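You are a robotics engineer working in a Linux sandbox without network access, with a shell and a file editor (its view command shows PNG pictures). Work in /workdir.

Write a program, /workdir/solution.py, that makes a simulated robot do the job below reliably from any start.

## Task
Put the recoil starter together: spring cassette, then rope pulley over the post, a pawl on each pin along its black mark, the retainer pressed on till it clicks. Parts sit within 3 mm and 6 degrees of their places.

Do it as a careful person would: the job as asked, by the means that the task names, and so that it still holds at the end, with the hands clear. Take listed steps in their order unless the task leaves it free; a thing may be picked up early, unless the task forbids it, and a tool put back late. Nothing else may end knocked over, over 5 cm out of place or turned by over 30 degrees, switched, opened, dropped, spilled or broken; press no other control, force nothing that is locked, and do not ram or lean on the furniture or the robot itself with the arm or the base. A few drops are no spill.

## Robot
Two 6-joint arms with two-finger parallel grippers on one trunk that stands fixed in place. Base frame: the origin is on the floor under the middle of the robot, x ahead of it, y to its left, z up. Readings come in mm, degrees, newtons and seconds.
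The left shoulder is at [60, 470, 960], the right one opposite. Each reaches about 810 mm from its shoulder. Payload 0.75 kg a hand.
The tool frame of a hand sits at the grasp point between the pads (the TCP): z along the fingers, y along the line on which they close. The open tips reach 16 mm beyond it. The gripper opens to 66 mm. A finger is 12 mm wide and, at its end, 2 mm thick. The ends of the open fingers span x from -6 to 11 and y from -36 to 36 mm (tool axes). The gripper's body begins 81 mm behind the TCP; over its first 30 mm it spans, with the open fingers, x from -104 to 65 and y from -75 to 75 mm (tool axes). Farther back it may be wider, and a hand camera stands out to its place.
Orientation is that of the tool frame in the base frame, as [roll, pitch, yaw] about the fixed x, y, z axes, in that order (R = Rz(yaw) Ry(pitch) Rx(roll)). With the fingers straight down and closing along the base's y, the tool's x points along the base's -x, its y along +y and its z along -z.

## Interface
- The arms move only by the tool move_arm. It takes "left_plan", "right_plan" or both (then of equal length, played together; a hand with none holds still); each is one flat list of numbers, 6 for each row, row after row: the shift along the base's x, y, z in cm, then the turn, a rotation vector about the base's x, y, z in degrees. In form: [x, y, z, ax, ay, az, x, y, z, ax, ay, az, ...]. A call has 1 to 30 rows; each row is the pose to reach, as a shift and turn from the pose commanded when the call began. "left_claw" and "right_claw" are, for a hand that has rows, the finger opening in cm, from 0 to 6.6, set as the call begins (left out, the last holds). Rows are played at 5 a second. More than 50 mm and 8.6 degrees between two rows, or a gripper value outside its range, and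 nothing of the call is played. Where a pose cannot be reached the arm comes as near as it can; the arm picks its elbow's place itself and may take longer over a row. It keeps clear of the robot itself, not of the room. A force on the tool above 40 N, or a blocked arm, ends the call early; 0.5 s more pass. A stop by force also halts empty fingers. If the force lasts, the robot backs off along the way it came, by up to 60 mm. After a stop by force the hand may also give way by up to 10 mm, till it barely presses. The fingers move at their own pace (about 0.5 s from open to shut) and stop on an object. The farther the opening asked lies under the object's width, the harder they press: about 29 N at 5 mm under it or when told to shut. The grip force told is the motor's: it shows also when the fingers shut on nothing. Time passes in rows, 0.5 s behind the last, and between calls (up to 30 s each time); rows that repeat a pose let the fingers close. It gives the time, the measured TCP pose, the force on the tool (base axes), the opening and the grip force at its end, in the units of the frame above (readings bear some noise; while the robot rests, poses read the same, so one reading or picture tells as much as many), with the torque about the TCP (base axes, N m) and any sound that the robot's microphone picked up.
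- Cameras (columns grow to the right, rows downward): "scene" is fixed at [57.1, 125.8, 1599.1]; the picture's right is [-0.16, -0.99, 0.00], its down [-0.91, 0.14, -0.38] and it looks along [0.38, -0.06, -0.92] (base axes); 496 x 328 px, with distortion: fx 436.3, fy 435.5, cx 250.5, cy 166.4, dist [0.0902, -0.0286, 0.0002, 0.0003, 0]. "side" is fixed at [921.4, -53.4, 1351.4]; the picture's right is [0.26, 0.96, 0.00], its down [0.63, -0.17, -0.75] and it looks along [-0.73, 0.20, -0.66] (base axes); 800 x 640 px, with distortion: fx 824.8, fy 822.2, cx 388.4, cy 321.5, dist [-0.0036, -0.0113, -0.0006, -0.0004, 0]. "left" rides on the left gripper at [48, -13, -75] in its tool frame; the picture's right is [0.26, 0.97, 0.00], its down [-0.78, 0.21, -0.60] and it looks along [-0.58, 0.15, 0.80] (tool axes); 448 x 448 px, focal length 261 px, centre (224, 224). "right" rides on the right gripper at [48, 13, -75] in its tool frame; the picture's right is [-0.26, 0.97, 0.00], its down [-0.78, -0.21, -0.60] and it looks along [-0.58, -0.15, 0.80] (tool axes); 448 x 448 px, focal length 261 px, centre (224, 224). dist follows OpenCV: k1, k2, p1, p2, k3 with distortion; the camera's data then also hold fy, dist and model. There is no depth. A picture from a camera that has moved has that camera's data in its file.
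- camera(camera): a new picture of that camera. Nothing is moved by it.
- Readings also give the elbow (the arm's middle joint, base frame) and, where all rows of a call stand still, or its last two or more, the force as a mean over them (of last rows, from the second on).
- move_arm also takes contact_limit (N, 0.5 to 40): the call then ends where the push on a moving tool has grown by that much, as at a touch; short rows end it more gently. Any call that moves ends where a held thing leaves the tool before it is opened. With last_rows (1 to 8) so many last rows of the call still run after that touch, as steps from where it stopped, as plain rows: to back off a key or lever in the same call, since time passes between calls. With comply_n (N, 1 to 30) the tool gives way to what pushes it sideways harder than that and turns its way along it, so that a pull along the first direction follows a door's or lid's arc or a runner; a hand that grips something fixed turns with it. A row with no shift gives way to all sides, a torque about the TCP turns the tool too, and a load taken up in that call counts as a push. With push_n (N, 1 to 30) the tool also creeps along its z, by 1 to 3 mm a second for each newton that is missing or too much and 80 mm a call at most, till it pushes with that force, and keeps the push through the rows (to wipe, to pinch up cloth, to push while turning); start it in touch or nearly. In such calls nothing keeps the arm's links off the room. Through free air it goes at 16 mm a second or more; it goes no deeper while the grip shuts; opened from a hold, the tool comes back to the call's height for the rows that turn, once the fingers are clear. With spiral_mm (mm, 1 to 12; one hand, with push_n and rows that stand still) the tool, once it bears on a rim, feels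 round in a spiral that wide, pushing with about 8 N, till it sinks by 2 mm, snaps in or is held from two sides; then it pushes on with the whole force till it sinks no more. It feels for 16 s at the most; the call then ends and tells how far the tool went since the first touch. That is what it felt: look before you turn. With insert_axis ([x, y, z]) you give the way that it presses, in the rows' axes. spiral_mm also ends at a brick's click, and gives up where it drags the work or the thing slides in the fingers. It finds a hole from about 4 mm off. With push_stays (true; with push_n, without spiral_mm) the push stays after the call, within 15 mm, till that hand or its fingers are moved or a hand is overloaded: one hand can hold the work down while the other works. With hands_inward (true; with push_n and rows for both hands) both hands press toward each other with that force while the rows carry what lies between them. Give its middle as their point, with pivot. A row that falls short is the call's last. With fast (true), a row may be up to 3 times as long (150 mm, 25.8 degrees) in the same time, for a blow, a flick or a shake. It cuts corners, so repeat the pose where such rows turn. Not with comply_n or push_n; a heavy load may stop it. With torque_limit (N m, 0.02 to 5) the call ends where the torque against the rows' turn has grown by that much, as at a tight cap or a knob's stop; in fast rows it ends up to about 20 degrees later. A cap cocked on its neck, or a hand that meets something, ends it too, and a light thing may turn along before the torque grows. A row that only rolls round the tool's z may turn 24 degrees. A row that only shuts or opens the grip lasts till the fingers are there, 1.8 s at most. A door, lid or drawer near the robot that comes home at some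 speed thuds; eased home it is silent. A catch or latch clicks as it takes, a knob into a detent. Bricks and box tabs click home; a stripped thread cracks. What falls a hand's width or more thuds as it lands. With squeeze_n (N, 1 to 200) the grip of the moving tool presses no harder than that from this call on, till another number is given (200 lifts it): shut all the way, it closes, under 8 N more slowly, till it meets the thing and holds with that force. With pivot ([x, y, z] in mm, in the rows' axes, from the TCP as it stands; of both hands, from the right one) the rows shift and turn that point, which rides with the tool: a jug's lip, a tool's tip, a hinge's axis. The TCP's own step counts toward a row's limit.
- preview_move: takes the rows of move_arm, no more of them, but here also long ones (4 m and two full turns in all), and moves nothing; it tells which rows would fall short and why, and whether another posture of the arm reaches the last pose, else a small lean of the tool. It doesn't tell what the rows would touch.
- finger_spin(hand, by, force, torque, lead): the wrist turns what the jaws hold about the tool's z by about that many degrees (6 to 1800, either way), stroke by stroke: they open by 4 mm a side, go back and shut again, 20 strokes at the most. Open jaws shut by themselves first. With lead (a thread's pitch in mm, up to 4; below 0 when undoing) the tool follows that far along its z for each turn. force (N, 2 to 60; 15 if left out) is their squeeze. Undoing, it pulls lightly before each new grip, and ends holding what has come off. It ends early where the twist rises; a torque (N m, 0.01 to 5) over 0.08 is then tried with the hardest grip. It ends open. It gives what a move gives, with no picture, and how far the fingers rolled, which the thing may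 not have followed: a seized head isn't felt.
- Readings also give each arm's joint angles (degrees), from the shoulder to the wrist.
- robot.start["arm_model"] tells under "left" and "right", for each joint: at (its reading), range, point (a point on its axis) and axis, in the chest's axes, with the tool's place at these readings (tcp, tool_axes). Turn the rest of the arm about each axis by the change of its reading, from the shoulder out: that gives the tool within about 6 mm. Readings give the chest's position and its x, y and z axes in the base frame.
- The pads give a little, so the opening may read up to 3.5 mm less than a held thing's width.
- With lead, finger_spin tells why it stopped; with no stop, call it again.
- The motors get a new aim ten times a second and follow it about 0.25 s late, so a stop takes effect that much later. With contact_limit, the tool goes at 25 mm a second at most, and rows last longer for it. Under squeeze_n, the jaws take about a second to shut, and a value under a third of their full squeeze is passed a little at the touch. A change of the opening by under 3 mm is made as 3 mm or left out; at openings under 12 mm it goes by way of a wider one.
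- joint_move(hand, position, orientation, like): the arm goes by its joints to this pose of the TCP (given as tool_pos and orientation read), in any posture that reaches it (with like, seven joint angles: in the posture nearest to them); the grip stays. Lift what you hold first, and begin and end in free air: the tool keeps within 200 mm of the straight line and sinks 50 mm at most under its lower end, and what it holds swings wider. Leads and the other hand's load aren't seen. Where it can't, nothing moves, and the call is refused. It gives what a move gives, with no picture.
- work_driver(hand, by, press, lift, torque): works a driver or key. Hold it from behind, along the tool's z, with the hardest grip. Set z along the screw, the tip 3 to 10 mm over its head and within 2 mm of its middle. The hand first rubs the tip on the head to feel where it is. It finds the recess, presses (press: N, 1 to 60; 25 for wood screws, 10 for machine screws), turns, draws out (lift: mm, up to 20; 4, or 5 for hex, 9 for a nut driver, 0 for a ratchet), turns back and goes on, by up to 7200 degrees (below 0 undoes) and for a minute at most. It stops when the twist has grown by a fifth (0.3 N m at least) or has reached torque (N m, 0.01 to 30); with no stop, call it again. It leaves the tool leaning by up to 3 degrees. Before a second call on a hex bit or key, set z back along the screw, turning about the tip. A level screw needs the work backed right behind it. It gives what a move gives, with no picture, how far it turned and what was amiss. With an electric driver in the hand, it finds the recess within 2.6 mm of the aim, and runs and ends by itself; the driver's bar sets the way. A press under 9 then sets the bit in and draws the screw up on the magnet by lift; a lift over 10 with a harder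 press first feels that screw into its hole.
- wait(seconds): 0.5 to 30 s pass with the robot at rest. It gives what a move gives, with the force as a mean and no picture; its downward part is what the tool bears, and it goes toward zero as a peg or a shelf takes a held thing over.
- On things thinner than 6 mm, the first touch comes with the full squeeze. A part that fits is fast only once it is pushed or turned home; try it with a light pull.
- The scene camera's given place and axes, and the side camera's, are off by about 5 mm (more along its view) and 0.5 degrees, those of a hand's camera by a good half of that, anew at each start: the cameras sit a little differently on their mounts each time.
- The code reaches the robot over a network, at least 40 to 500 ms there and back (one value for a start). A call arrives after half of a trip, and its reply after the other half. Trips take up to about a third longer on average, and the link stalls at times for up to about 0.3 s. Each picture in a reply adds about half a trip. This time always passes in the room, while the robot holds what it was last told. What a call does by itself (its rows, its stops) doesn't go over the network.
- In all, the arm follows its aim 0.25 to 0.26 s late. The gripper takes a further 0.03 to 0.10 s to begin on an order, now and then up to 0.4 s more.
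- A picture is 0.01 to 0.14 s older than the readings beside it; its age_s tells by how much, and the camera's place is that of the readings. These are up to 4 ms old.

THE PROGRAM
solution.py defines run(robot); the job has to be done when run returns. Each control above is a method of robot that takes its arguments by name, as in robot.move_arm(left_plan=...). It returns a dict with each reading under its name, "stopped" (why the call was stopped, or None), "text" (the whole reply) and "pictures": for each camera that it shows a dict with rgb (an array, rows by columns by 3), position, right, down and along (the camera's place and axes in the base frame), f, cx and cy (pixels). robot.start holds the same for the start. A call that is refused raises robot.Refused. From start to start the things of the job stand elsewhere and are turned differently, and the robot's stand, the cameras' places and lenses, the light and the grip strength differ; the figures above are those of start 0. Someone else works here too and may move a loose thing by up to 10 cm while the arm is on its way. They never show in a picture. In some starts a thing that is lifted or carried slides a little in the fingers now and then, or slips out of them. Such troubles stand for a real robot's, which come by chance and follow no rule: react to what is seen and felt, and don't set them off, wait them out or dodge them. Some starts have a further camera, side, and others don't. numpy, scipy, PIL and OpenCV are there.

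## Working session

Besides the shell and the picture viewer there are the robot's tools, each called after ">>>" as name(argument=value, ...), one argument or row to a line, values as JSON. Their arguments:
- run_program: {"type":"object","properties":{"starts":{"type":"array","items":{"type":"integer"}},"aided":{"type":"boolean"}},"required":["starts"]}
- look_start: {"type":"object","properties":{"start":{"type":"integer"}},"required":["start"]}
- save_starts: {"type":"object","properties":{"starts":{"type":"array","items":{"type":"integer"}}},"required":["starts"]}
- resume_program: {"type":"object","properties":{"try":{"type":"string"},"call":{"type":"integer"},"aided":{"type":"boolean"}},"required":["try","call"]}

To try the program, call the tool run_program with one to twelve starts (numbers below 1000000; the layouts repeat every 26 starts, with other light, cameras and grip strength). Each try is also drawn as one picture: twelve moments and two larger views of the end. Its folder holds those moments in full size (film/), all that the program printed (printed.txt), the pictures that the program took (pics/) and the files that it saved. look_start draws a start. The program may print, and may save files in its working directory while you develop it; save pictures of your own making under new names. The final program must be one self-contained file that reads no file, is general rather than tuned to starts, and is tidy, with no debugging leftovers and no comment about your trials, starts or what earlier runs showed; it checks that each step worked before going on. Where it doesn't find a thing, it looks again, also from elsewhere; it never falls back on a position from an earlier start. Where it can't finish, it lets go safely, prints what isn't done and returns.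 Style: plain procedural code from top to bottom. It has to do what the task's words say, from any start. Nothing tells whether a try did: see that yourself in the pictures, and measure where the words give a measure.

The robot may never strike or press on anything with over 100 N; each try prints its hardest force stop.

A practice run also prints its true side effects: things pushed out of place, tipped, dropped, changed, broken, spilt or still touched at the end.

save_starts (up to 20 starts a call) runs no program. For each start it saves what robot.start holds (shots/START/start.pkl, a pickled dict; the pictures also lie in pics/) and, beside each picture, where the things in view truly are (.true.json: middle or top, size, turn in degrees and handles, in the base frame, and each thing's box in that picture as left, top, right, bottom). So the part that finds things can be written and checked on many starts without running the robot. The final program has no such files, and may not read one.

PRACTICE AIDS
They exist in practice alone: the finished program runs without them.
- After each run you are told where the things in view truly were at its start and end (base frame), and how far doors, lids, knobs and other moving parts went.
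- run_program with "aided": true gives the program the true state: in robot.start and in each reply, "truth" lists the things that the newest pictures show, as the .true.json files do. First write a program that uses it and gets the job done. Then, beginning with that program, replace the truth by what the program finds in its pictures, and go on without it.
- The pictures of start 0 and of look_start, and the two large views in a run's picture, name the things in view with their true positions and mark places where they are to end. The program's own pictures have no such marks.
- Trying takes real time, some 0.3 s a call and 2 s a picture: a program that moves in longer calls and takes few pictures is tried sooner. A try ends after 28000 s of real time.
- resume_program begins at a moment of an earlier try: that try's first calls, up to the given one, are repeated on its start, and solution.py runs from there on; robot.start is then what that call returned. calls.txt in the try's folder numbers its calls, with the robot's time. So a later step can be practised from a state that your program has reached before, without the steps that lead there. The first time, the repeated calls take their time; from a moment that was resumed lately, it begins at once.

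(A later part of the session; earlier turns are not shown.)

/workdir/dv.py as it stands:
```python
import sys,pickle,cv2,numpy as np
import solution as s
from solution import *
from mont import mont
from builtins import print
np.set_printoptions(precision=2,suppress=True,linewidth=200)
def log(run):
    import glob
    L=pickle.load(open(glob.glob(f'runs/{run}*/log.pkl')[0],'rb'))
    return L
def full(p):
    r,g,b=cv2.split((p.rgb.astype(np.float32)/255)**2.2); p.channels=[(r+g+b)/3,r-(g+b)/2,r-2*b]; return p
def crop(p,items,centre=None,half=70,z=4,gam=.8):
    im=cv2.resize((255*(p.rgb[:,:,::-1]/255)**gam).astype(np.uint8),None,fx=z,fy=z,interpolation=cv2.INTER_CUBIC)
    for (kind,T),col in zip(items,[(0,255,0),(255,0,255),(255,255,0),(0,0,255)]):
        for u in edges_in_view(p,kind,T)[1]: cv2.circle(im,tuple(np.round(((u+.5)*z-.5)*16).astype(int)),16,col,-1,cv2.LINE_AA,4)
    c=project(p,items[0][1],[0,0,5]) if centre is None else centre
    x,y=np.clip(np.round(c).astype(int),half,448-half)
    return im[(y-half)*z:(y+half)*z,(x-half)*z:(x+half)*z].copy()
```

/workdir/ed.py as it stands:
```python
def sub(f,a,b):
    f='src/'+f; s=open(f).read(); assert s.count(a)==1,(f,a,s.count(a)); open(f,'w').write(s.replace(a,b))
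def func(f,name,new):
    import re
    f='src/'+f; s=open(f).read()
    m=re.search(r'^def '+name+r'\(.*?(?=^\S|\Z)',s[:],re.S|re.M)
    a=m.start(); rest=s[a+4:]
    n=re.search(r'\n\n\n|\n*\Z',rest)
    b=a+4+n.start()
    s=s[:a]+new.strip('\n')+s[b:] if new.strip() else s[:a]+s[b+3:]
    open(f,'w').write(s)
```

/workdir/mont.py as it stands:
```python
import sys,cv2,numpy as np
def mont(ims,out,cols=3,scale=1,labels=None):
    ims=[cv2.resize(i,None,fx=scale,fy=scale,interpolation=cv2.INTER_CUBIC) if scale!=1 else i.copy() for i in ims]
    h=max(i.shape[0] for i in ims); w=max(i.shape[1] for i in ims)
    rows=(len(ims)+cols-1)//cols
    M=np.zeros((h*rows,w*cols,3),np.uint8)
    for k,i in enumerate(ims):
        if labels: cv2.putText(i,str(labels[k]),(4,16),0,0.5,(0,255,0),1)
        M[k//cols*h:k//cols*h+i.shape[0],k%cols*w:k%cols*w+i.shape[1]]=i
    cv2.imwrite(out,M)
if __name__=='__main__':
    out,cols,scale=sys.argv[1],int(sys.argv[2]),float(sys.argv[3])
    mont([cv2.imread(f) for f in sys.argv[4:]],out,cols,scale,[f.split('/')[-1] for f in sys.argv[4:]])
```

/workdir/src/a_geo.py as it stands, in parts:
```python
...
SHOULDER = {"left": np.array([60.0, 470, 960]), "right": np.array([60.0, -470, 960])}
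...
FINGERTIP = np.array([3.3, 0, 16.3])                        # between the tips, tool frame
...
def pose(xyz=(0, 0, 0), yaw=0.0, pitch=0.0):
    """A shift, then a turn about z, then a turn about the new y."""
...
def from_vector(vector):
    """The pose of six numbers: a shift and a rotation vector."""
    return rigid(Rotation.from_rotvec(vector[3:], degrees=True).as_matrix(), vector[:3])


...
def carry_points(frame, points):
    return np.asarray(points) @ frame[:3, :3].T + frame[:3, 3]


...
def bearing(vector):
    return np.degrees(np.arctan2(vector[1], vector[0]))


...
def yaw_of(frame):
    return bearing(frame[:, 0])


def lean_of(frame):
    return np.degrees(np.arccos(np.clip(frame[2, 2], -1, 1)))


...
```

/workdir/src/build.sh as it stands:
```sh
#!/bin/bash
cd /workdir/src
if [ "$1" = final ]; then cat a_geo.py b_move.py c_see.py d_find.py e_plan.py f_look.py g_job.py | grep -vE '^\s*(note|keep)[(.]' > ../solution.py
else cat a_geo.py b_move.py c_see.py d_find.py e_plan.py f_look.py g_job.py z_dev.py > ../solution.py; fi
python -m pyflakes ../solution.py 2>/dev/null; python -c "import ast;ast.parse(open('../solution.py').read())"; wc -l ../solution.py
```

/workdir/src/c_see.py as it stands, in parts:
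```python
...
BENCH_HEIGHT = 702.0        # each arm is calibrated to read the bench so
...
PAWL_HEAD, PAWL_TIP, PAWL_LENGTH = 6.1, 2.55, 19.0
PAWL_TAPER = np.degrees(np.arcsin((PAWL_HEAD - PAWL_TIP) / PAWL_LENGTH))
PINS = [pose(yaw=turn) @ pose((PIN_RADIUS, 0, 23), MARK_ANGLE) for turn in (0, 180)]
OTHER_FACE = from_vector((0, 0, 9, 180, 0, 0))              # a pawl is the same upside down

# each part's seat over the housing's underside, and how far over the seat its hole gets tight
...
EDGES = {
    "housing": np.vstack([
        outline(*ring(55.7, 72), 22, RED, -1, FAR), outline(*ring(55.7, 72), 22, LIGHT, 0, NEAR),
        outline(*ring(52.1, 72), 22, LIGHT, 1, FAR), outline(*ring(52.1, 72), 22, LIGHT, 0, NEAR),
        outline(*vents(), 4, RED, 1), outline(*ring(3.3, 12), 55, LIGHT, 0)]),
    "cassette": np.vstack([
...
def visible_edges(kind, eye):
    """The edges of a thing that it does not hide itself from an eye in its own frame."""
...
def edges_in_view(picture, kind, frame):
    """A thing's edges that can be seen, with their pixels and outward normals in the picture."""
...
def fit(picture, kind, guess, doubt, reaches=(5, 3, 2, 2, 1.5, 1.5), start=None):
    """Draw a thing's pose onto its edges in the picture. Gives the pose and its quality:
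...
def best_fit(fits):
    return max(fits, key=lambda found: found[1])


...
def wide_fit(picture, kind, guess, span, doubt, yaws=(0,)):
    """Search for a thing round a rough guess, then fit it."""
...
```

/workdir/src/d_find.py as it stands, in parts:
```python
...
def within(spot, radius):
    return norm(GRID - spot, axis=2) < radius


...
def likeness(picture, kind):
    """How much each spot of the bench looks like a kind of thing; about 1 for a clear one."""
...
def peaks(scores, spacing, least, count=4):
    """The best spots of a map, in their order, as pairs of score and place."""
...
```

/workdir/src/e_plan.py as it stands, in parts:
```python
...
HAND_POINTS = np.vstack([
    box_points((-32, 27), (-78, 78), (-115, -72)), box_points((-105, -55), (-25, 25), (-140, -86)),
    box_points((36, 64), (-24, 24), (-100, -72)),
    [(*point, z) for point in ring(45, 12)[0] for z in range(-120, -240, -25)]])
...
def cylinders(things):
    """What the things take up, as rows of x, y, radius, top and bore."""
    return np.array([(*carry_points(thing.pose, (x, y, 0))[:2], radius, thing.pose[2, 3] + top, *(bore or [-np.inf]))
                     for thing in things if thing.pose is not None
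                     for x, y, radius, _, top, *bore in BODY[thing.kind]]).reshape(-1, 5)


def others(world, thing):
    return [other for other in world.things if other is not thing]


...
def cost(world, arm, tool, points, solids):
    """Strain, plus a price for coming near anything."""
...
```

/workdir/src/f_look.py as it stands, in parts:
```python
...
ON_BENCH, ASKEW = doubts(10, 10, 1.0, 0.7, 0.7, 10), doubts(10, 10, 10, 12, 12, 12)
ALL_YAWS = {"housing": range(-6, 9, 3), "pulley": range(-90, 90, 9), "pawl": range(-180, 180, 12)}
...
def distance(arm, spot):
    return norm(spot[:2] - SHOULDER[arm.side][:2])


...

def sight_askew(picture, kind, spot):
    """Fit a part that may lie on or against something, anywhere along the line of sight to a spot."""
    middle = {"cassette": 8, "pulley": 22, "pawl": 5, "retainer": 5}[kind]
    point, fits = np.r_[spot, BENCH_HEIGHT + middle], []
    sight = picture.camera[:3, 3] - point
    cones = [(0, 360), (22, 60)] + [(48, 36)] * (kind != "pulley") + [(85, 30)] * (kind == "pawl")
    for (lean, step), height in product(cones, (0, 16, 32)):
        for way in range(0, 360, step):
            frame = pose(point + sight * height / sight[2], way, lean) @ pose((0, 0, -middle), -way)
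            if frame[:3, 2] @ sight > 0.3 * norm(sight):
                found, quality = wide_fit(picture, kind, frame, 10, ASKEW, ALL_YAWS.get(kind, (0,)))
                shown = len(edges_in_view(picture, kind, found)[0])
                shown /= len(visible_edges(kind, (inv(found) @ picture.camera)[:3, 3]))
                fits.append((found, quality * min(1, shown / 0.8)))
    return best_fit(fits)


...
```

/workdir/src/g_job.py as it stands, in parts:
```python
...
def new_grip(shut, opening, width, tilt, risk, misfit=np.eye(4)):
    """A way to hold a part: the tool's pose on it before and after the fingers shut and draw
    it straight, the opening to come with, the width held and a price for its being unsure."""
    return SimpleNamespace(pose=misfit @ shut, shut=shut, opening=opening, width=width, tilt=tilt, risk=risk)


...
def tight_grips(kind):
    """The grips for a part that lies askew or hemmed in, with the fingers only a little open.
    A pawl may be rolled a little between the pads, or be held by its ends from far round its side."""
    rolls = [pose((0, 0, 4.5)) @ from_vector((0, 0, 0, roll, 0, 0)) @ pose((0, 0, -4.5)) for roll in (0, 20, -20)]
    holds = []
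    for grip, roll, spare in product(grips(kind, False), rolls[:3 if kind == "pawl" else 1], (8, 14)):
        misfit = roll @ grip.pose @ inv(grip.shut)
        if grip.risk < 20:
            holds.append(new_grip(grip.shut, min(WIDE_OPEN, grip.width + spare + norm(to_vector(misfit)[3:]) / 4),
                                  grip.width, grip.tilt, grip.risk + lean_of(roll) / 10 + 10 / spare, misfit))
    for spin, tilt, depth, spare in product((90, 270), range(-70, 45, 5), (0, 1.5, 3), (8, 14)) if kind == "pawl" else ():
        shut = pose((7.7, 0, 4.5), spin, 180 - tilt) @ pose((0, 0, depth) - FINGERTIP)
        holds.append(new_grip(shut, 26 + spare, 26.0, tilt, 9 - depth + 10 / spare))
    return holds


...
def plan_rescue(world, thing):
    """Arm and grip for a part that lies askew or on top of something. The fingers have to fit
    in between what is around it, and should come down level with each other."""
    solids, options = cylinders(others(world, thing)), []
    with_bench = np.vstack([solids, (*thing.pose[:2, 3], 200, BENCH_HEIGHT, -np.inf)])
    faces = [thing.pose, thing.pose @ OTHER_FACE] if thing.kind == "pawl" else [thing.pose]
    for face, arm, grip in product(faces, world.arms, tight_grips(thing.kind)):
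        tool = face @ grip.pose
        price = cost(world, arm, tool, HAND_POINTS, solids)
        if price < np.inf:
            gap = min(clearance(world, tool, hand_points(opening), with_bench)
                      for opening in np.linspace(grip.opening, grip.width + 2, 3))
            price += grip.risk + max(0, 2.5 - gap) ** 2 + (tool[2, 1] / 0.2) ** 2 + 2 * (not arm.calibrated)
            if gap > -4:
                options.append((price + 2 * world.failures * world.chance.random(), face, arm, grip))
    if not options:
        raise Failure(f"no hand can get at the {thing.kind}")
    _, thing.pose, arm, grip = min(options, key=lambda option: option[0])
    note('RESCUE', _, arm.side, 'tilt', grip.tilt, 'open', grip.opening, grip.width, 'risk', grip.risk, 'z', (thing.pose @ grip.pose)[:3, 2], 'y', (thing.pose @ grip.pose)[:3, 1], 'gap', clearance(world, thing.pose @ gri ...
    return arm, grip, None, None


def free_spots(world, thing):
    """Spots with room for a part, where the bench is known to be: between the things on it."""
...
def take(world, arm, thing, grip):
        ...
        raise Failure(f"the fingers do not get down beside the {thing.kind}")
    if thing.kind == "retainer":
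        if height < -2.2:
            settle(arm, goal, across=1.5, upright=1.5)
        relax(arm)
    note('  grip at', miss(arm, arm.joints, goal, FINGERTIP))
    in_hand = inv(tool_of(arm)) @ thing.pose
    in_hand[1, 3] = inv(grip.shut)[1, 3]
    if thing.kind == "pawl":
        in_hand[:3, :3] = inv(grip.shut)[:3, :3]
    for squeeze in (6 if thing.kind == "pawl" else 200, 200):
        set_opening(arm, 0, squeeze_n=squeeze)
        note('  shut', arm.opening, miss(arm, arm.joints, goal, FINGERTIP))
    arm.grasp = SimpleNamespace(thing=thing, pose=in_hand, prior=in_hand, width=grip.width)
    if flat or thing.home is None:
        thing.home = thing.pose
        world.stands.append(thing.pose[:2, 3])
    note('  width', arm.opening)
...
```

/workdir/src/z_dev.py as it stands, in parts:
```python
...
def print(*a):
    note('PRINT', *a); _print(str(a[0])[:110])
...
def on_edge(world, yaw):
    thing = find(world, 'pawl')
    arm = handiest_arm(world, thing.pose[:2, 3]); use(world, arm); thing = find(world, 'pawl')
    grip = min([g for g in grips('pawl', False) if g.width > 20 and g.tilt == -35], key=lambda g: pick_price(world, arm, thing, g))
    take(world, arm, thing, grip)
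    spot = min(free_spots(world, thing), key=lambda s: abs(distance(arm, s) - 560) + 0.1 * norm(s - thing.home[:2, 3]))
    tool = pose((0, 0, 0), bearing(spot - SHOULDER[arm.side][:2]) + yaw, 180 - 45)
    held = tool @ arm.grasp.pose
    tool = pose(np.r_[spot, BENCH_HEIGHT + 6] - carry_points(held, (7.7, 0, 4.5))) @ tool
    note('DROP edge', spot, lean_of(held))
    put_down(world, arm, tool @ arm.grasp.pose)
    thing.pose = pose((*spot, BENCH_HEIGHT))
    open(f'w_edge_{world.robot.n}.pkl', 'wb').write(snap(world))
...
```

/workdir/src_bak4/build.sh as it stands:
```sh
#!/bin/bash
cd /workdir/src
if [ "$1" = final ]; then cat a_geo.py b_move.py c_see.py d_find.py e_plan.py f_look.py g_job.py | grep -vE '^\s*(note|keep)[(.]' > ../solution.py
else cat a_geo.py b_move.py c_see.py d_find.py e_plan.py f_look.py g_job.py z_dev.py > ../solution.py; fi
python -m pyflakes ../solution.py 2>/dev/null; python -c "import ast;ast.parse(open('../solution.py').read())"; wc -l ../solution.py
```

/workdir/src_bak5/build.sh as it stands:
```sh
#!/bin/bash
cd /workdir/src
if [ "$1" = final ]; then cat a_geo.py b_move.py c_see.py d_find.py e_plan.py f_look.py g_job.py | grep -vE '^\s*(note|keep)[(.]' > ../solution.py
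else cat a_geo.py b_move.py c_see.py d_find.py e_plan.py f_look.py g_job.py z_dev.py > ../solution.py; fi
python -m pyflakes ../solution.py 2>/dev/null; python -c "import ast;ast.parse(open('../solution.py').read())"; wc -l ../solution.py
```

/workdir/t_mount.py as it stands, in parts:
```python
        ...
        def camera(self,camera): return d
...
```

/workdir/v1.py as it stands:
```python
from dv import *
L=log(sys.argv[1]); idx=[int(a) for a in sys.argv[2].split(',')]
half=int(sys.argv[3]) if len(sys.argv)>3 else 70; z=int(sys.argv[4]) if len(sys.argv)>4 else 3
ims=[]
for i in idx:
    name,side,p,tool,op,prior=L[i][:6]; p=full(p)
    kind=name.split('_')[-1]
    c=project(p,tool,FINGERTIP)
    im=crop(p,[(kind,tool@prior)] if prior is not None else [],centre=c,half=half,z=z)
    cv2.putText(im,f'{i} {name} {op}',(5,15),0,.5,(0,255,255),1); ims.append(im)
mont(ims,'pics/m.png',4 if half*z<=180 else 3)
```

```bash
cd /workdir; grep -vE '^    z |^  (housing q|pulley|by pawl|pawl on|held|lined|shut)' runs/039_start108/notes.txt | tr -s ' ' | cut -c1-170 | head -110
```

```text
INSTALL pawl call 152
 way 2 0.5 3
 [0 see_pawl t=276.4]
 sight pawl [302. -88.] 1.26 1.0 [305.6 -82.55 701.5 ] -117.87
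 way 0 4.27 2
 [1 over_pawl t=284.6]
 over 0.98 [ 0.11 -0.87 -0.39 -0.43 0.13 -0.29] -0.89
 [2 over_pawl t=287.6]
 over 0.8 [ 0.25 -0.26 0.21 -0.31 0.02 0.41] -0.68
 grip at [ 1.02 -0.49 -1.71 -0.41 0.16 0.05]
 width 25.7
 [3 held_pawl t=306.1]
 loose 0.73 [-0.11 -0.38 0.28 0.15 -0.6 0.62]
DROP edge [360. 0.] 80.18
PRINT Trouble: no free way for the right arm.
 way 1 1.03 3
 HEARD 173 318.4 ['stopped in row 10 (right hand): the held thing left the tool; the commanded pose is now the measured one']
PRINT Trouble: the right arm was stopped: stopped in row 10 (right hand): the held thing left the tool; the commanded pose is now the measured one.
INSTALL pawl call 174
 way 2 2.03 3
 [4 see_pawl t=326.6]
 sight pawl [ 322. -188.] 1.61 1.0 [ 325.52 -183.73 701.69] -112.55
PLAN pawl 0.98 right tilt 0 w 10.5 seat [-17. 0.] [ 47.23 35.86 109.75 0.55 34.55 -9.06]
 way 0 2.67 2
 [5 over_pawl t=330.9]
 over 0.95 [ 0.14 -0.26 -0.55 0.27 0.02 -0.11] -0.86
 [6 over_pawl t=334.4]
 over 1.0 [-0.17 -0.33 0.78 -0.11 -0.12 -0.01] -0.08
 grip at [-0.08 -0.24 -0.17 -0.02 -0.55 0.03]
 width 10.6
 [7 held_pawl t=346.5]
 way 1 2.0 3
 [8 aim_pawl t=349.8]
 [9 aim_pawl t=356.5]
 loose 0.88 [ 0.12 -0.45 -0.31 -0.07 -0.81 -0.53]
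 LOWERED pawl 0.49
 [10 aim_pawl t=361.7]
 ROLL -1.78 height 0.09
 [11 open_pawl t=364.8]
 [12 after_pawl t=368.6]
 CHECK pawl 0.95 [-0.59 -0.41 -0.7 -0.2 0.25 -1.45]
INSTALL pawl call 208
 way 1 0.15 3
 [13 see_pawl t=372.3]
 sight pawl [ 286. -200.] 1.54 1.0 [ 290.38 -193.26 701.31] -119.51
 way 0 1.64 2
 [14 over_pawl t=380.0]
 over 0.93 [ 0.61 -2.12 -0.16 -0.36 0.11 -0.03] -0.85
 [15 over_pawl t=383.3]
 over 0.98 [ 0.08 0.21 -0.02 -0.44 0.07 0.15] -0.88
 grip at [-1.32 -1.15 -1.65 -0.84 -0.78 0.91]
 width 25.7
 [16 held_pawl t=401.5]
 loose 0.84 [-0.52 -0.31 0.1 0.28 1.68 0.38]
DROP edge [360. 0.] 79.26
PRINT Trouble: no free way for the right arm.
 way 8 -0.31 3
 [17 open_pawl t=427.8]
INSTALL pawl call 244
 way 2 0.07 3
 [18 see_pawl t=437.2]
 sight pawl [ 294. -194.] 1.52 1.0 [ 288.53 -192.29 701.74] 0.92
PLAN pawl 1.4 right tilt 5 w 10.5 seat [17. 0.] [ 52.68 31.77 119.63 -9.35 26.79 71.7 ]
 way 1 1.77 3
 [19 over_pawl t=445.5]
 over 0.98 [ 0.22 -0.5 -0.38 -0.16 0.33 -0.38] -0.64
 [20 over_pawl t=448.8]
 over 1.0 [ 0.08 -0.15 0.13 -0.17 0.33 0. ] -0.51
 grip at [-0.65 0.74 0.31 -0.17 0.13 0.28]
 width 10.6
 [21 held_pawl t=460.7]
 way 1 2.0 3
 [22 aim_pawl t=465.1]
 [23 aim_pawl t=473.2]
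 LOWERED pawl 1.37
 [24 aim_pawl t=479.9]
 ROLL -0.49 height 1.17
 [25 open_pawl t=482.5]
 [26 after_pawl t=486.2]
 CHECK pawl 0.95 [ 0.65 -0.96 -0.96 -1.19 -0.59 -3.62]
INSTALL retainer call 281
 way 1 8.0 3
 [27 see_retainer t=490.2]
 sight retainer [ 390. -248.] 1.39 0.88 [ 392.88 -245.23 701.52] -0.0
PLAN retainer 0.34 right tilt 0 w 20.5 seat [0. 0.] [ 34. 36.58 107. 0.55 36.58 4.39]
 way 0 0.84 1
 [28 inspect_pawl t=494.2]
 MARKS 2 [-4.58 -5.03]
PINCH 0.11 right 14.56 yaw -0.0 [46.73 43.51 82.91 0.36 48.74 2.13]
 way 0 2.0 2
 [29 pinch_pawl t=497.9]
 [30 pinch_pawl t=503.4]
 [31 pinch_pawl t=510.6]
 pinch at [-0.34 -0.23 -0.04 0.08 0.12 0.1 ]
 pinched 5.6
 way 0 2.62 2
 [32 inspect_pawl t=525.0]
 MARKS 2 [-4.44 4.97]
PINCH 0.31 right 14.52 yaw -0.0 [46.94 43.79 82.34 -0.03 49.05 5.77]
 way 0 2.0 2
 [33 pinch_pawl t=528.7]
 [34 pinch_pawl t=536.6]
 [35 pinch_pawl t=540.0]
 pinch at [ 0.04 -0.38 1.17 0.08 0. 0.2 ]
 pinched 5.6
 way 0 2.37 2
 [36 inspect_pawl t=553.8]
 MARKS 2 [-3.75 5.96]
PINCH 0.07 right 15.18 yaw -0.0 [47. 43.86 82.17 -0.12 49.16 6.66]
 way 0 2.0 2
```

```bash
cd /workdir; grep -E 'MARKS|PINCH|pinch at|pinched' runs/039_start108/notes.txt | tr -s ' ' | cut -c1-170; for r in runs/03[3-8]*; do echo -n "$r: "; grep -E 'MARKS' $r/notes.txt | sed 's/  MARKS//' | tr -s ' ' | tr '\n' ' '; echo; done; python v1.py 039_start108 31,32,35,36 40 4
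```

```text
 MARKS 2 [-4.58 -5.03]
PINCH 0.11 right 14.56 yaw -0.0 [46.73 43.51 82.91 0.36 48.74 2.13]
 pinch at [-0.34 -0.23 -0.04 0.08 0.12 0.1 ]
 pinched 5.6
 MARKS 2 [-4.44 4.97]
PINCH 0.31 right 14.52 yaw -0.0 [46.94 43.79 82.34 -0.03 49.05 5.77]
 pinch at [ 0.04 -0.38 1.17 0.08 0. 0.2 ]
 pinched 5.6
 MARKS 2 [-3.75 5.96]
PINCH 0.07 right 15.18 yaw -0.0 [47. 43.86 82.17 -0.12 49.16 6.66]
 pinch at [-0.57 0.14 0.86 -0.03 0.2 0.09]
 pinched 5.3
 MARKS 2 [-5.02 0.01]
PINCH -0.21 right 14.56 yaw 180.0 [43.02 53.55 62.39 0.55 64.22 0.87]
 pinch at [-0.82 0.7 -0.25 -0.2 -0.27 0.03]
 pinched 5.9
 MARKS 2 [-0.52 1.51]
runs/033_start54:  2 [1.46 1.5 ] 
runs/033_start60:  2 [-5.04 -0.13]  2 [ 4.77 -0.41]  2 [ 1.79 -0.46]  2 [ 1.41 -0.86]  2 [ 1.64 -0.58]  2 [ 1.36 -0.99]  2 [ 1.27 -0.64]  2 [ 1.65 -0.83] 
runs/033_start63:  2 [-2.61 -0.3 ] 
runs/033_start65:  2 [2.83 5.29]  2 [1.88 1.46] 
runs/033_start66:  2 [-13.41 -3.6 ]  2 [ 0.45 -3.41]  2 [0.81 2.63] 
runs/033_start74: 
runs/034_start63: 
runs/035_start63: 
runs/036_start67:  2 [-3.16 0.2 ]  2 [-1.31 0.33] 
runs/036_start68:  2 [-5.67 -9.58]  2 [-4.73 1.44]  2 [-1.04 2.37] 
runs/036_start70:  2 [-0.96 -6.6 ]  2 [-0.39 3.69]  2 [-0.18 6.04]  2 [-1.77 1.79] 
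runs/036_start72:  2 [0.88 2.78] 
runs/036_start74:  2 [0.05 0.17] 
runs/036_start75:  2 [-7.47 -0.75]  2 [ 0.76 -0.65] 
runs/036_start76: 
runs/036_start77:  2 [ 1.29 -1.21] 
runs/037_start76:  2 [ 7.35 -2.6 ]  2 [ 3.03 -2.3 ] 
runs/038_start104:  2 [-0.03 1.45] 
runs/038_start105:  2 [-3.96 -2.79]  2 [0.79 0.74]  2 [0.59 0.99] 
runs/038_start106:  2 [-0.51 0.76] 
runs/038_start107:  2 [-11. -2.58]  2 [ 5.21 -2.25]  2 [ 0.16 -3.17] 
runs/038_start108:  2 [ -8.2 -22.65]  2 [-8.9 -2.58]  2 [-1.11 -2.25] 
runs/038_start109:  2 [ 6.09 -0.14]  2 [-5.09 -0.76]  2 [-2.32 -0.98] 
runs/038_start110:  2 [0.9 0.18] 
runs/038_start111:  2 [-13.08 16.78]  2 [-9.74 -3.15]  2 [-0.81 -3.87]  2 [-1.73 1.8 ] 
runs/038_start112:  2 [0.4 1.21] 
runs/038_start113:  2 [ 2.2 -2.71] 
runs/038_start114:  2 [-0.58 -8.76]  2 [-0.48 -2.9 ] 
runs/038_start115:  2 [-1.44 2.78] 
```

View /workdir/pics/m.png

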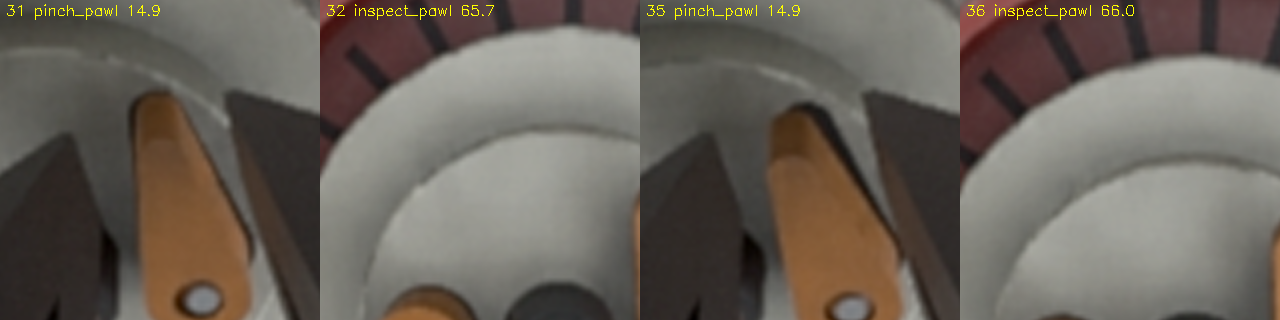

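```bash
cd /workdir; cat > _e.py <<'EOF'
from ed import *
sub('z_dev.py','''    spot = min(free_spots(world, thing), key=lambda s: abs(distance(arm, s) - 560) + 0.1 * norm(s - thing.home[:2, 3]))
    tool = pose((0, 0, 0), bearing(spot - SHOULDER[arm.side][:2]) + yaw, 180 - 45)
    held = tool @ arm.grasp.pose
    tool = pose(np.r_[spot, BENCH_HEIGHT + 6] - carry_points(held, (7.7, 0, 4.5))) @ tool
''','''    def at(spot, y):
        tool = pose((0, 0, 0), y, 180 - 45)
        return pose(np.r_[spot, BENCH_HEIGHT + 6] - carry_points(tool @ arm.grasp.pose, (7.7, 0, 4.5))) @ tool
    solids = cylinders(others(world, thing))
    tool = min([at(s, y) for s in free_spots(world, thing) for y in range(0, 360, 20)], key=lambda t: cost(world, arm, t, HAND_POINTS, solids) + yaw * world.chance.random())
    held = tool @ arm.grasp.pose; spot = held[:2, 3]
''')
EOF
python _e.py; src/build.sh; echo "{'edge':[0,5]}" > drops.txt
```

```text
1857 ../solution.py
```

>>> resume_program(
  try="038_start108",
  call=152,
)

```text
start 108: the program ran to its end; ended at 789 s after 243 calls; force stops 0; side effects: none; picture: runs/040_start108/film.png
truly, at the start (base frame, mm): starter housing middle [439.0, -97.0, 729.0], turned -91.0 degrees; spring cassette middle [532.0, 53.0, 707.0], turned 2.0 degrees; rope pulley middle [367.0, 78.0, 718.0], turned -40.0 degrees; starter pawl middle [320.0, -189.0, 706.0], turned 157.0 degrees; starter pawl middle [300.0, -88.0, 706.0], turned 152.0 degrees; retainer middle [391.0, -244.0, 709.0], turned 112.0 degrees; fuel bottle cap middle [650.0, 100.0, 886.0], turned -90.0 degrees; fuel bottle middle [650.0, 100.0, 797.0], turned -90.0 degrees; hose clips carton middle [615.0, -205.0, 737.0], turned -76.0 degrees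; funnel middle [670.0, -40.0, 752.0], turned -90.0 degrees
truly, at the end (base frame, mm): starter housing middle [438.0, -98.0, 729.0], turned -91.0 degrees; rope pulley middle [428.0, -98.0, 732.0], turned -56.0 degrees; starter pawl middle [414.0, -91.0, 743.0], turned 138.0 degrees; starter pawl middle [443.0, -108.0, 743.0], turned -46.0 degrees; retainer middle [428.0, -98.0, 756.0], turned 126.0 degrees
truly, parts that move: parts scale tare button slides from 0 (shut) to 2 (open) mm: -0 at the start, -0 to -0 on the way, -0 at the end
Trouble: no hand can get at the pawl.
Trouble: no hand can get at the pawl.
Trouble: the pawl is not where it was.
Trouble: no hand can get at the pawl.
Trouble: no hand can get at the pawl.
Trouble: the pawl is not where it was.
Trouble: the left arm was stopped: stopped in row 3 (left hand): the held thing left the tool; the commanded p
The starter is assembled.
```

```bash
cd /workdir; grep -vE '^    (z|way) |^  (housing q|pulley|by pawl|pawl on|lined|shut|\[.*(aim|pinch))' runs/040_start108/notes.txt | tr -s ' ' | cut -c1-170 | head -90
```

```text
INSTALL pawl call 152
 [0 see_pawl t=276.3]
 sight pawl [302. -88.] 1.28 1.0 [305.57 -82.48 701.46] -117.71
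 [1 over_pawl t=284.4]
 over 0.97 [ 0.9 -1.4 -0.39 -0.44 0.13 -0.62] -0.93
 [2 over_pawl t=287.4]
 over 0.73 [-0.44 0.44 0.29 -0.14 0.03 0.53] -0.64
 grip at [ 0.52 -1.13 -1.53 -0.3 0.33 0.3 ]
 width 25.7
 [3 held_pawl t=305.7]
 held 0.73 [-0.25 -0.37 0.11 0.09 -0.17 0.56]
 loose 0.69 [-0.14 -0.33 0.52 0.17 -0.43 0.5 ]
DROP edge [ 328.3 -142.9] 80.17
 [4 open_pawl t=322.2]
 [5 see_pawl t=337.5]
 sight pawl [ 320. -140.] 1.39 0.45 [ 327.72 -138.86 702.02] -169.07
 ASKEW 0.81 [ 330.44 -137.33 697.21] lean 74.39 r 107.91
PRINT Trouble: no hand can get at the pawl.
INSTALL pawl call 185
 [6 see_pawl t=348.5]
 sight pawl [ 320. -140.] 1.39 0.36 [ 312.75 -144.53 702.1 ] 32.57
 ASKEW 0.83 [ 329.05 -137.05 695.6 ] lean 73.73 r 109.11
PRINT Trouble: no hand can get at the pawl.
INSTALL pawl call 188
 [7 see_pawl t=362.1]
 sight pawl [ 322. -188.] 1.62 1.0 [ 324.56 -183.56 701.28] -112.67
PLAN pawl 1.23 right tilt 5 w 10.5 seat [-17. 0.] [ 46.9 34.06 114.29 2.41 26.89 -10.9 ]
 [8 over_pawl t=369.0]
 over 1.0 [-0.39 0.61 -0.15 0.03 -0.15 0.05] -0.87
 [9 over_pawl t=372.0]
 over 1.0 [ 0.17 -0.43 0.31 -0.1 -0.14 0.02] -0.56
 grip at [ 0.23 0.53 1.48 0.04 -0.09 0.04]
 width 10.9
 [10 held_pawl t=392.6]
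 held 0.95 [-0.17 -0.35 0.26 0.03 -0.12 -0.38]
 held 0.97 [-0.18 -0.37 0.25 -0.02 -0.25 -0.29]
 held 0.98 [-0.01 -0.41 0.05 -0.08 -0.35 -0.37]
 LOWERED pawl 1.25
 held 0.89 [ 0.02 -0.42 0.01 -0.2 -0.08 -0.55]
 ROLL -5.49 height 1.32
 held 0.98 [ 0.12 -0.43 -0.08 0.03 -0.49 -0.44]
 ROLL 0.43 height 0.45
 [15 open_pawl t=411.0]
 [16 after_pawl t=414.9]
 CHECK pawl 0.96 [-0.09 -0.66 -0.02 -1.79 -0.54 -0.65]
INSTALL pawl call 229
 [17 see_pawl t=418.3]
 sight pawl [ 320. -140.] 1.4 0.39 [ 327.65 -138.71 701.96] -169.51
 ASKEW 0.83 [ 327.59 -138.86 697.8 ] lean 75.24 r 111.45
 [18 over_pawl t=434.9]
 over 0.32 [ 2.29 8.07 -2.75 2.34 -1.52 -19.57] 3.18
PRINT Trouble: the pawl is not where it was.
INSTALL pawl call 237
 [19 see_pawl t=448.0]
 sight pawl [ 320. -140.] 1.43 0.44 [ 327.8 -138.81 701.91] -169.53
 ASKEW 0.88 [ 330.3 -138.05 698.24] lean 75.37 r 108.62
PRINT Trouble: no hand can get at the pawl.
INSTALL pawl call 242
 [20 see_pawl t=460.5]
 sight pawl [ 322. -138.] 1.56 0.38 [ 329.73 -136.49 701.88] -160.57
 ASKEW 0.84 [ 326.11 -137.61 697.45] lean 73.91 r 112.42
PRINT Trouble: no hand can get at the pawl.
INSTALL pawl call 245
 [21 see_pawl t=470.2]
 sight pawl [ 320. -140.] 1.56 0.47 [ 313.57 -143.1 701.88] 26.43
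 ASKEW 0.82 [ 327.88 -140.69 712.61] lean 91.98 r 111.81
RESCUE 17.9 right tilt 50 open 30.53 10.5 risk 11.85 z [-0.15 0.32 -0.93] y [ 0.98 0.15 -0.11] gap 1.22
 [22 over_pawl t=483.8]
 over 0.32 [ 6.13 21.72 2.36 -0.22 -0.04 18.46] -11.77
PRINT Trouble: the pawl is not where it was.
INSTALL pawl call 252
 [23 see_pawl t=501.3]
 sight pawl [ 322. -140.] 1.63 0.45 [ 327.83 -136.57 702.09] -153.64
 ASKEW 0.9 [ 327.51 -134.34 709.76] lean 91.5 r 110.06
RESCUE 35.58 left tilt -65 open 34 26.0 risk 10.25 z [ 0.32 -0.33 -0.89] y [0.94 0.23 0.25] gap -1.16
 [24 over_pawl t=534.0]
 over 0.99 [ 0.05 -0.77 0.25 1.98 0.4 6.29] 6.78
 [25 over_pawl t=537.9]
 over 0.99 [ 0.14 0.43 0.24 0.01 1.52 -2.33] 7.18
 grip at [ 0.51 0.32 -2.44 0.59 0.6 -0.11]
 HEARD 271 547.7 ['stopped in row 3 (left hand): the held thing left the tool; the commanded pose is now the measured one']
PRINT Trouble: the left arm was stopped: stopped in row 3 (left hand): the held thing left the tool; the commanded pose is now the measured one.
INSTALL pawl call 274
 [26 see_pawl t=574.6]
 sight pawl [ 314. -152.] 1.58 0.37 [ 322.66 -150.68 702.1 ] 177.72
 ASKEW 0.86 [ 319.3 -147.95 709.45] lean 90.69 r 122.47
RESCUE 34.91 left tilt -65 open 34 26.0 risk 10.25 z [ 0.16 -0.43 -0.89] y [ 0.97 -0.11 0.23] gap -0.85
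 [27 over_pawl t=605.7]
 over 0.99 [-0.13 -0.4 0.19 1.23 0.29 3.93] 6.99
 [28 over_pawl t=608.7]
```

```bash
cd /workdir; grep -vE '^    (z|way) |^  (housing q|pulley|by pawl|pawl on|lined|shut|\[.*(aim|pinch))' runs/040_start108/notes.txt | tr -s ' ' | cut -c1-170 | sed -n 91,112p; cat t_s.py; ls runs/040_start108/*.pkl
```

```text
 over 0.99 [ 0.03 -0.07 -0.09 0.24 1. -1.61] 6.91
 grip at [ 0.33 1.17 -2.82 0.26 0.72 -0.74]
 width 24.8
 [29 held_pawl t=621.5]
 held 0.59 [ 0.33 -0.19 0.05 0.14 0.38 0.26]
 loose 0.58 [ 0.43 -0.21 0.3 0.54 1.34 2.65]
 [30 open_pawl t=644.2]
 [31 see_pawl t=669.9]
 sight pawl [312. -78.] 1.57 1.0 [305.62 -79.33 701.84] 17.69
PLAN pawl 3.11 right tilt -5 w 10.5 seat [17. 0.] [55.81 45.99 87.38 5.46 50.19 46.03]
 [32 over_pawl t=678.6]
 over 0.98 [-0.15 -0.92 -0.8 -0.31 0.27 -0.43] -0.96
 [33 over_pawl t=681.9]
 over 1.0 [ 0.35 0.25 0.72 -0.22 0.14 0.1 ] -0.25
 grip at [ 0.44 -0.34 0.35 -0.71 0.13 -0.01]
 width 10.6
 [34 held_pawl t=693.9]
 held 0.8 [ 1.44 -0.53 0.63 0.25 0.1 1.05]
 loose 0.8 [ 1.04 -0.42 1.35 0.18 0.81 0.89]
 held 0.68 [ 2.83 -0.5 0.04 0.26 0.62 0.32]
 loose 0.68 [ 2.01 -0.43 1.14 0.06 2.73 0.28]
 held 0.98 [ 2.61 -0.61 0.18 0.01 1.03 0.75]
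from dv import *
import time
MIDDLE = {"cassette": (0, 0, 8), "pulley": (0, 0, 21), "pawl": (6, 0, 4.5), "retainer": (0, 0, 4)}
ASKEW = doubts(10, 10, 10, 12, 12, 12)
def askew(picture, kind, spot):
    eye=picture.camera[:3,3]; point=np.r_[spot, BENCH_HEIGHT+{"pulley":23}.get(kind,7)]
    leans=[(0,0)]+[(lean,way) for lean,step in ((22,60),(50,36),(85,30))[:3 if kind=='pawl' else 1] for way in range(0,360,step)]
    fits=[]
    for height,(lean,way) in product((0,16,32),leans):
        frame=pose(point+(eye-point)*height/(eye-point)[2],way,lean)@pose(yaw=-way)@pose((0,0,-MIDDLE[kind][2]))
        if frame[:3,2]@(eye-point)>0.3*norm(eye-point):
            fits.append((*wide_fit(picture,kind,frame,10,ASKEW,ALL_YAWS.get(kind,(0,))),height,lean,way))
    return sorted(fits,key=lambda f:-f[1])
if __name__=='__main__':
  L=log(sys.argv[1]); kind=sys.argv[2]; ims=[]
  for i in map(int,sys.argv[3].split(',')):
    name,side,p,tool,op,prior=L[i][:6]; p=full(p); w=pickle.loads(L[i][6])
    p=behind(p,('post',w.housing.pose),*[(t.kind,t.pose) for t in seated(w,kind)])
    sc=likeness(p,kind)*within(tool[:2,3],200)
    for q,spot in peaks(sc,22,.3,2):
        t0=time.time(); F=askew(p,kind,spot)
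        print(i,name,round(q,2),spot,round(time.time()-t0,1),'s')
        for f in F[:3]: print('     ',round(f[1],2),carry_points(f[0],MIDDLE[kind]),'lean',round(lean_of(f[0])),'yaw',round(yaw_of(f[0])),f[2:])
        im=crop(p,[(kind,F[0][0])],half=60,z=3); cv2.putText(im,f'{i} {F[0][1]:.2f} {lean_of(F[0][0]):.0f}',(5,15),0,.5,(0,255,255),1); ims.append(im)
  mont(ims,'pics/m.png',4)
runs/040_start108/log.pkl
runs/040_start108/moves.pkl
runs/040_start108/w_edge_181.pkl
runs/040_start108/w_pawl_152.pkl
runs/040_start108/w_pawl_185.pkl
runs/040_start108/w_pawl_188.pkl
runs/040_start108/w_pawl_229.pkl
runs/040_start108/w_pawl_237.pkl
runs/040_start108/w_pawl_242.pkl
runs/040_start108/w_pawl_245.pkl
runs/040_start108/w_pawl_252.pkl
runs/040_start108/w_pawl_274.pkl
runs/040_start108/w_retainer_346.pkl
```

```bash
cd /workdir; cat dv.py | head -40; cat > t_e.py <<'EOF'
from dv import *
import time
ON_EDGE = from_vector((-6, 4.5, PAWL_HEAD, 90, 0, 0)) @ pose(yaw=-PAWL_TAPER)
def edgewise(picture, spot):
    fits=[]
    for yaw, face in product(range(0, 360, 12), (np.eye(4), OTHER_FACE)):
        frame = pose((*spot, BENCH_HEIGHT), yaw) @ ON_EDGE @ face
        if (inv(frame) @ picture.camera)[2, 3] > 4.5:
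            fits.append(fit(picture, "pawl", frame, ON_BENCH @ np.kron(np.eye(2), frame[:3, :3]), (10, 6, 4, 3, 2, 1.5, 1.5)))
    return sorted(fits,key=lambda f:-f[1])
print(carry_points(ON_EDGE,[(0,0,0),(19,0,0),(0,0,9)]))
L=log(sys.argv[1]); kind='pawl'; ims=[]
for i in map(int,sys.argv[2].split(',')):
    name,side,p,tool,op,prior=L[i][:6]; p=full(p); w=pickle.loads(L[i][6])
    sc=likeness(p,kind)*within(eval(sys.argv[3]),30)
    for q,spot in peaks(sc,22,.3,1):
        t0=time.time(); F=edgewise(p,spot)
        print(i,name,round(q,2),spot,round(time.time()-t0,1),'s')
        for f in F[:2]: print('     ',round(f[1],2),carry_points(f[0],(6,0,4.5)),'lean',round(lean_of(f[0])),'yaw',round(yaw_of(f[0])), (inv(f[0])@p.camera)[:3,3])
        im=crop(p,[(kind,F[0][0])],half=40,z=4); cv2.putText(im,f'{i} {F[0][1]:.2f} {lean_of(F[0][0]):.0f}',(5,15),0,.5,(0,255,255),1); ims.append(im)
mont(ims,'pics/m.png',4)
EOF
python t_e.py 040_start108 5,6,17,18,19,20,21,23 '(320,-140)'; python t_e.py 035_start63 0,1,2,3,4 '(180,98)' | head -20;  python t_e.py 040_start108 5,6,17,18,19,20,21,23 '(320,-140)' >/dev/null
```

```text
import sys,pickle,cv2,numpy as np
import solution as s
from solution import *
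from mont import mont
from builtins import print
np.set_printoptions(precision=2,suppress=True,linewidth=200)
def log(run):
    import glob
    L=pickle.load(open(glob.glob(f'runs/{run}*/log.pkl')[0],'rb'))
    return L
def full(p):
    r,g,b=cv2.split((p.rgb.astype(np.float32)/255)**2.2); p.channels=[(r+g+b)/3,r-(g+b)/2,r-2*b]; return p
def crop(p,items,centre=None,half=70,z=4,gam=.8):
    im=cv2.resize((255*(p.rgb[:,:,::-1]/255)**gam).astype(np.uint8),None,fx=z,fy=z,interpolation=cv2.INTER_CUBIC)
    for (kind,T),col in zip(items,[(0,255,0),(255,0,255),(255,255,0),(0,0,255)]):
        for u in edges_in_view(p,kind,T)[1]: cv2.circle(im,tuple(np.round(((u+.5)*z-.5)*16).astype(int)),16,col,-1,cv2.LINE_AA,4)
    c=project(p,items[0][1],[0,0,5]) if centre is None else centre
    x,y=np.clip(np.round(c).astype(int),half,448-half)
    return im[(y-half)*z:(y+half)*z,(x-half)*z:(x+half)*z].copy()
[[-6.    4.5   6.1 ]
 [12.67  4.5   2.55]
 [-6.   -4.5   6.1 ]]
5 see_pawl 1.39 [ 320. -140.] 0.2 s
      0.8 [ 321.99 -139.89  707.14] lean 90 yaw -165 [  50.75 -179.78   52.64]
      0.8 [ 322.   -139.89  707.15] lean 90 yaw -164 [  50.84 -179.77   52.61]
6 see_pawl 1.39 [ 320. -140.] 0.2 s
      0.82 [ 321.85 -139.63  707.13] lean 90 yaw -164 [  51.41 -168.32   49.03]
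      0.82 [ 321.85 -139.62  707.13] lean 90 yaw -164 [  51.48 -168.34   48.94]
17 see_pawl 1.4 [ 320. -140.] 0.2 s
      0.79 [ 321.97 -139.72  707.19] lean 90 yaw -165 [  46.19 -177.49   46.16]
      0.79 [ 321.98 -139.71  707.19] lean 90 yaw -165 [  46.3  -177.48   46.11]
18 over_pawl 1.63 [ 322. -138.] 0.2 s
      1.0 [ 322.26 -139.59  707.54] lean 90 yaw -164 [-13.09  88.02 103.58]
      1.0 [ 322.26 -139.57  707.55] lean 90 yaw -164 [-13.3   87.97 103.55]
19 see_pawl 1.43 [ 320. -140.] 0.2 s
      0.82 [ 321.9  -139.89  707.15] lean 90 yaw -164 [  45.16 -178.53   47.82]
      0.81 [ 321.9  -139.89  707.14] lean 90 yaw -165 [  45.01 -178.55   47.89]
20 see_pawl 1.56 [ 322. -138.] 0.2 s
      0.85 [ 323.12 -138.5   707.14] lean 90 yaw -164 [ 51.   168.06  54.59]
      0.85 [ 323.08 -138.5   707.14] lean 90 yaw -164 [ 50.94 168.03  54.68]
21 see_pawl 1.56 [ 320. -140.] 0.2 s
      0.89 [ 322.45 -138.87  707.12] lean 90 yaw -164 [ 45.38 177.    53.86]
      0.87 [ 322.45 -138.87  707.11] lean 90 yaw -164 [ 45.44 177.01  53.79]
23 see_pawl 1.63 [ 322. -140.] 0.2 s
      0.91 [ 322.78 -139.49  706.84] lean 90 yaw -164 [ -23.95 -153.96   90.12]
      0.91 [ 322.77 -139.48  706.83] lean 90 yaw -164 [ -23.73 -154.04   90.08]
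[[-6.    4.5   6.1 ]
 [12.67  4.5   2.55]
 [-6.   -4.5   6.1 ]]
0 see_pawl 0.55 [184.  96.] 0.2 s
      0.36 [184.16  99.31 706.98] lean 90 yaw -142 [ -79.9  -148.51   36.51]
      0.35 [182.37  96.93 707.  ] lean 90 yaw -112 [ -59.5  -152.34   61.44]
1 see_pawl 1.62 [180.  98.] 0.2 s
      1.0 [180.11  98.81 707.24] lean 90 yaw 49 [-60.11 149.66  79.6 ]
      1.0 [180.12  98.8  707.26] lean 90 yaw 49 [-60.29 149.56  79.6 ]
2 see_pawl 1.35 [182. 100.] 0.2 s
      0.8 [180.46  98.24 707.04] lean 90 yaw 50 [ 91.7  192.32  70.96]
      0.8 [180.47  98.23 707.05] lean 90 yaw 50 [ 91.51 192.34  71.14]
3 see_pawl 1.31 [182. 100.] 0.2 s
      0.81 [180.36  97.52 707.03] lean 90 yaw 50 [ 92.73 194.88  67.84]
      0.81 [180.36  97.51 707.02] lean 90 yaw 50 [ 92.6  194.88  68.04]
4 see_pawl 1.19 [182. 100.] 0.2 s
      0.9 [183.56 101.45 707.07] lean 90 yaw -129 [-199.4   157.58    9.97]
      0.89 [184.05 102.03 707.05] lean 90 yaw -129 [-198.75  157.63    9.9 ]
```

View /workdir/pics/m.png

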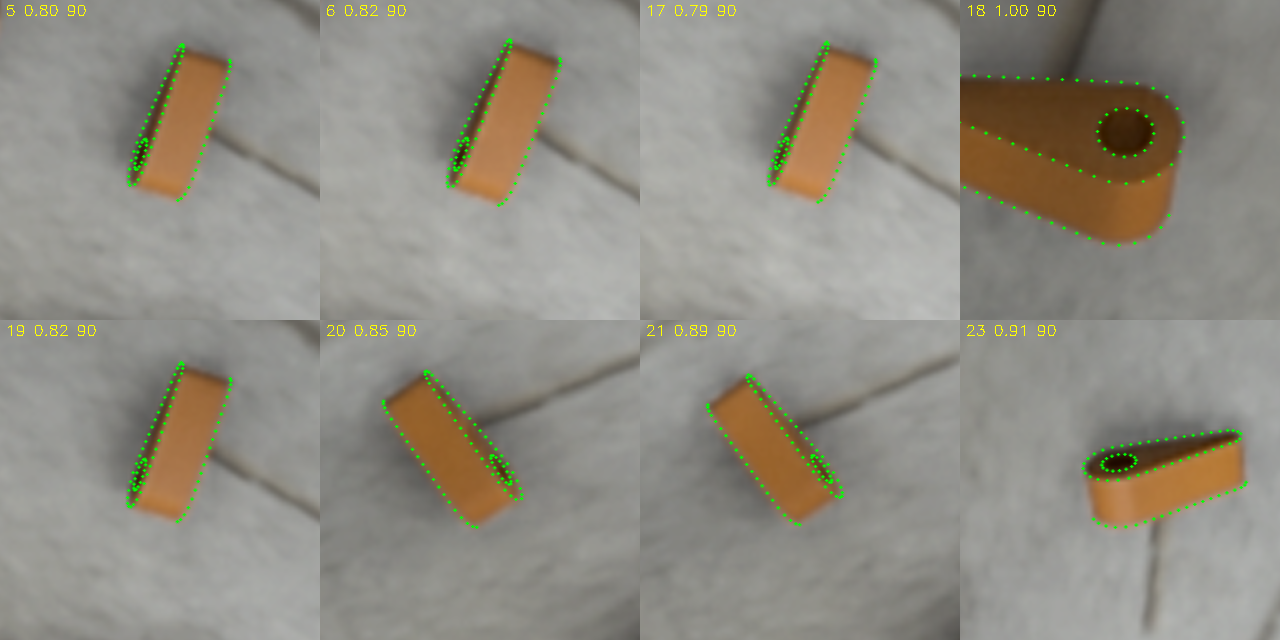

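```bash
cd /workdir; cat > _e.py <<'EOF'
from ed import *
sub('c_see.py','''OTHER_FACE = from_vector((0, 0, 9, 180, 0, 0))              # a pawl is the same upside down
''','''FACES = [np.eye(4), from_vector((0, 0, 9, 180, 0, 0))]      # a pawl is the same upside down
ON_FLANK = from_vector((-6, 4.5, PAWL_HEAD, 90, 0, 0)) @ pose(yaw=-PAWL_TAPER)
''')
func('f_look.py','sight_askew','''
def share_shown(picture, kind, frame):
    """How much of a thing the picture shows; 1 if it is nearly all."""
    eye = (inv(frame) @ picture.camera)[:3, 3]
    return min(1, len(edges_in_view(picture, kind, frame)[0]) / len(visible_edges(kind, eye)) / 0.8)


def sight_askew(picture, kind, spot):
    """Fit a part that does not lie flat on the bench: a pawl that stands on its flank,
    or anything that lies on or against something, anywhere along the line of sight to a spot."""
    middle = {"cassette": 8, "pulley": 22, "pawl": 5, "retainer": 5}[kind]
    point, fits = np.r_[spot, BENCH_HEIGHT + middle], []
    sight = picture.camera[:3, 3] - point
    for yaw, face in product(range(0, 360, 12), FACES if kind == "pawl" else ()):
        frame = pose((*spot, BENCH_HEIGHT), yaw) @ ON_FLANK @ face
        if frame[:3, 2] @ sight > 0.17 * norm(sight):
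            found, quality = fit(picture, kind, frame, ON_BENCH @ np.kron(np.eye(2), frame[:3, :3]), (10, 6, 4, 2, 1.5))
            fits.append((found, quality + 0.1))
    cones = [(0, 360), (22, 60)] + [(48, 36)] * (kind != "pulley") + [(85, 30)] * (kind == "pawl")
    for (lean, step), height in product(cones, (0, 16, 32)):
        for way in range(0, 360, step):
            frame = pose(point + sight * height / sight[2], way, lean) @ pose((0, 0, -middle), -way)
            if frame[:3, 2] @ sight > 0.3 * norm(sight):
                found, quality = wide_fit(picture, kind, frame, 10, ASKEW, ALL_YAWS.get(kind, (0,)))
                sunk = BENCH_HEIGHT - 2 - carry_points(found, EDGES[kind][:, :3])[:, 2].min()
                fits.append((found, quality - 0.03 * max(0, sunk)))
    return best_fit([(found, quality * share_shown(picture, kind, found)) for found, quality in fits])
''')
sub('g_job.py','''    faces = [thing.pose, thing.pose @ OTHER_FACE] if thing.kind == "pawl" else [thing.pose]
''','''    faces = [thing.pose @ face for face in FACES[:2 if thing.kind == "pawl" else 1]]
''')
sub('g_job.py','(*thing.pose[:2, 3], 200, BENCH_HEIGHT, -np.inf)','(*thing.pose[:2, 3], 200, BENCH_HEIGHT - 2, -np.inf)')
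sub('g_job.py','''    for spin, tilt, depth, spare in product((90, 270), range(-70, 45, 5), (0, 1.5, 3), (8, 14)) if kind == "pawl" else ():
        shut = pose((7.7, 0, 4.5), spin, 180 - tilt) @ pose((0, 0, depth) - FINGERTIP)
        holds.append(new_grip(shut, 26 + spare, 26.0, tilt, 9 - depth + 10 / spare))
''','''    spins = (80, 90, 100, 260, 270, 280) if kind == "pawl" else ()
    for spin, tilt, depth, spare in product(spins, range(-70, 45, 5), (0, 1.2, 2.4, 3.6), (8, 14)):
        shut = pose((7.7, 0, 4.5), spin, 180 - tilt) @ pose((0, 0, depth) - FINGERTIP)
        holds.append(new_grip(shut, 26 + spare, 26.0, tilt, 12 - 2 * depth + 10 / spare))
''')
sub('g_job.py','''    if thing.kind == "pawl":
        in_hand[:3, :3] = inv(grip.shut)[:3, :3]''','''    if thing.kind == "pawl":
        in_hand[:3, :3] = inv(grip.shut)[:3, :3]''')
EOF
python _e.py; src/build.sh; : > drops.txt; echo 040_start108/w_edge_181.pkl > resume.txt
```

```text
1870 ../solution.py
```

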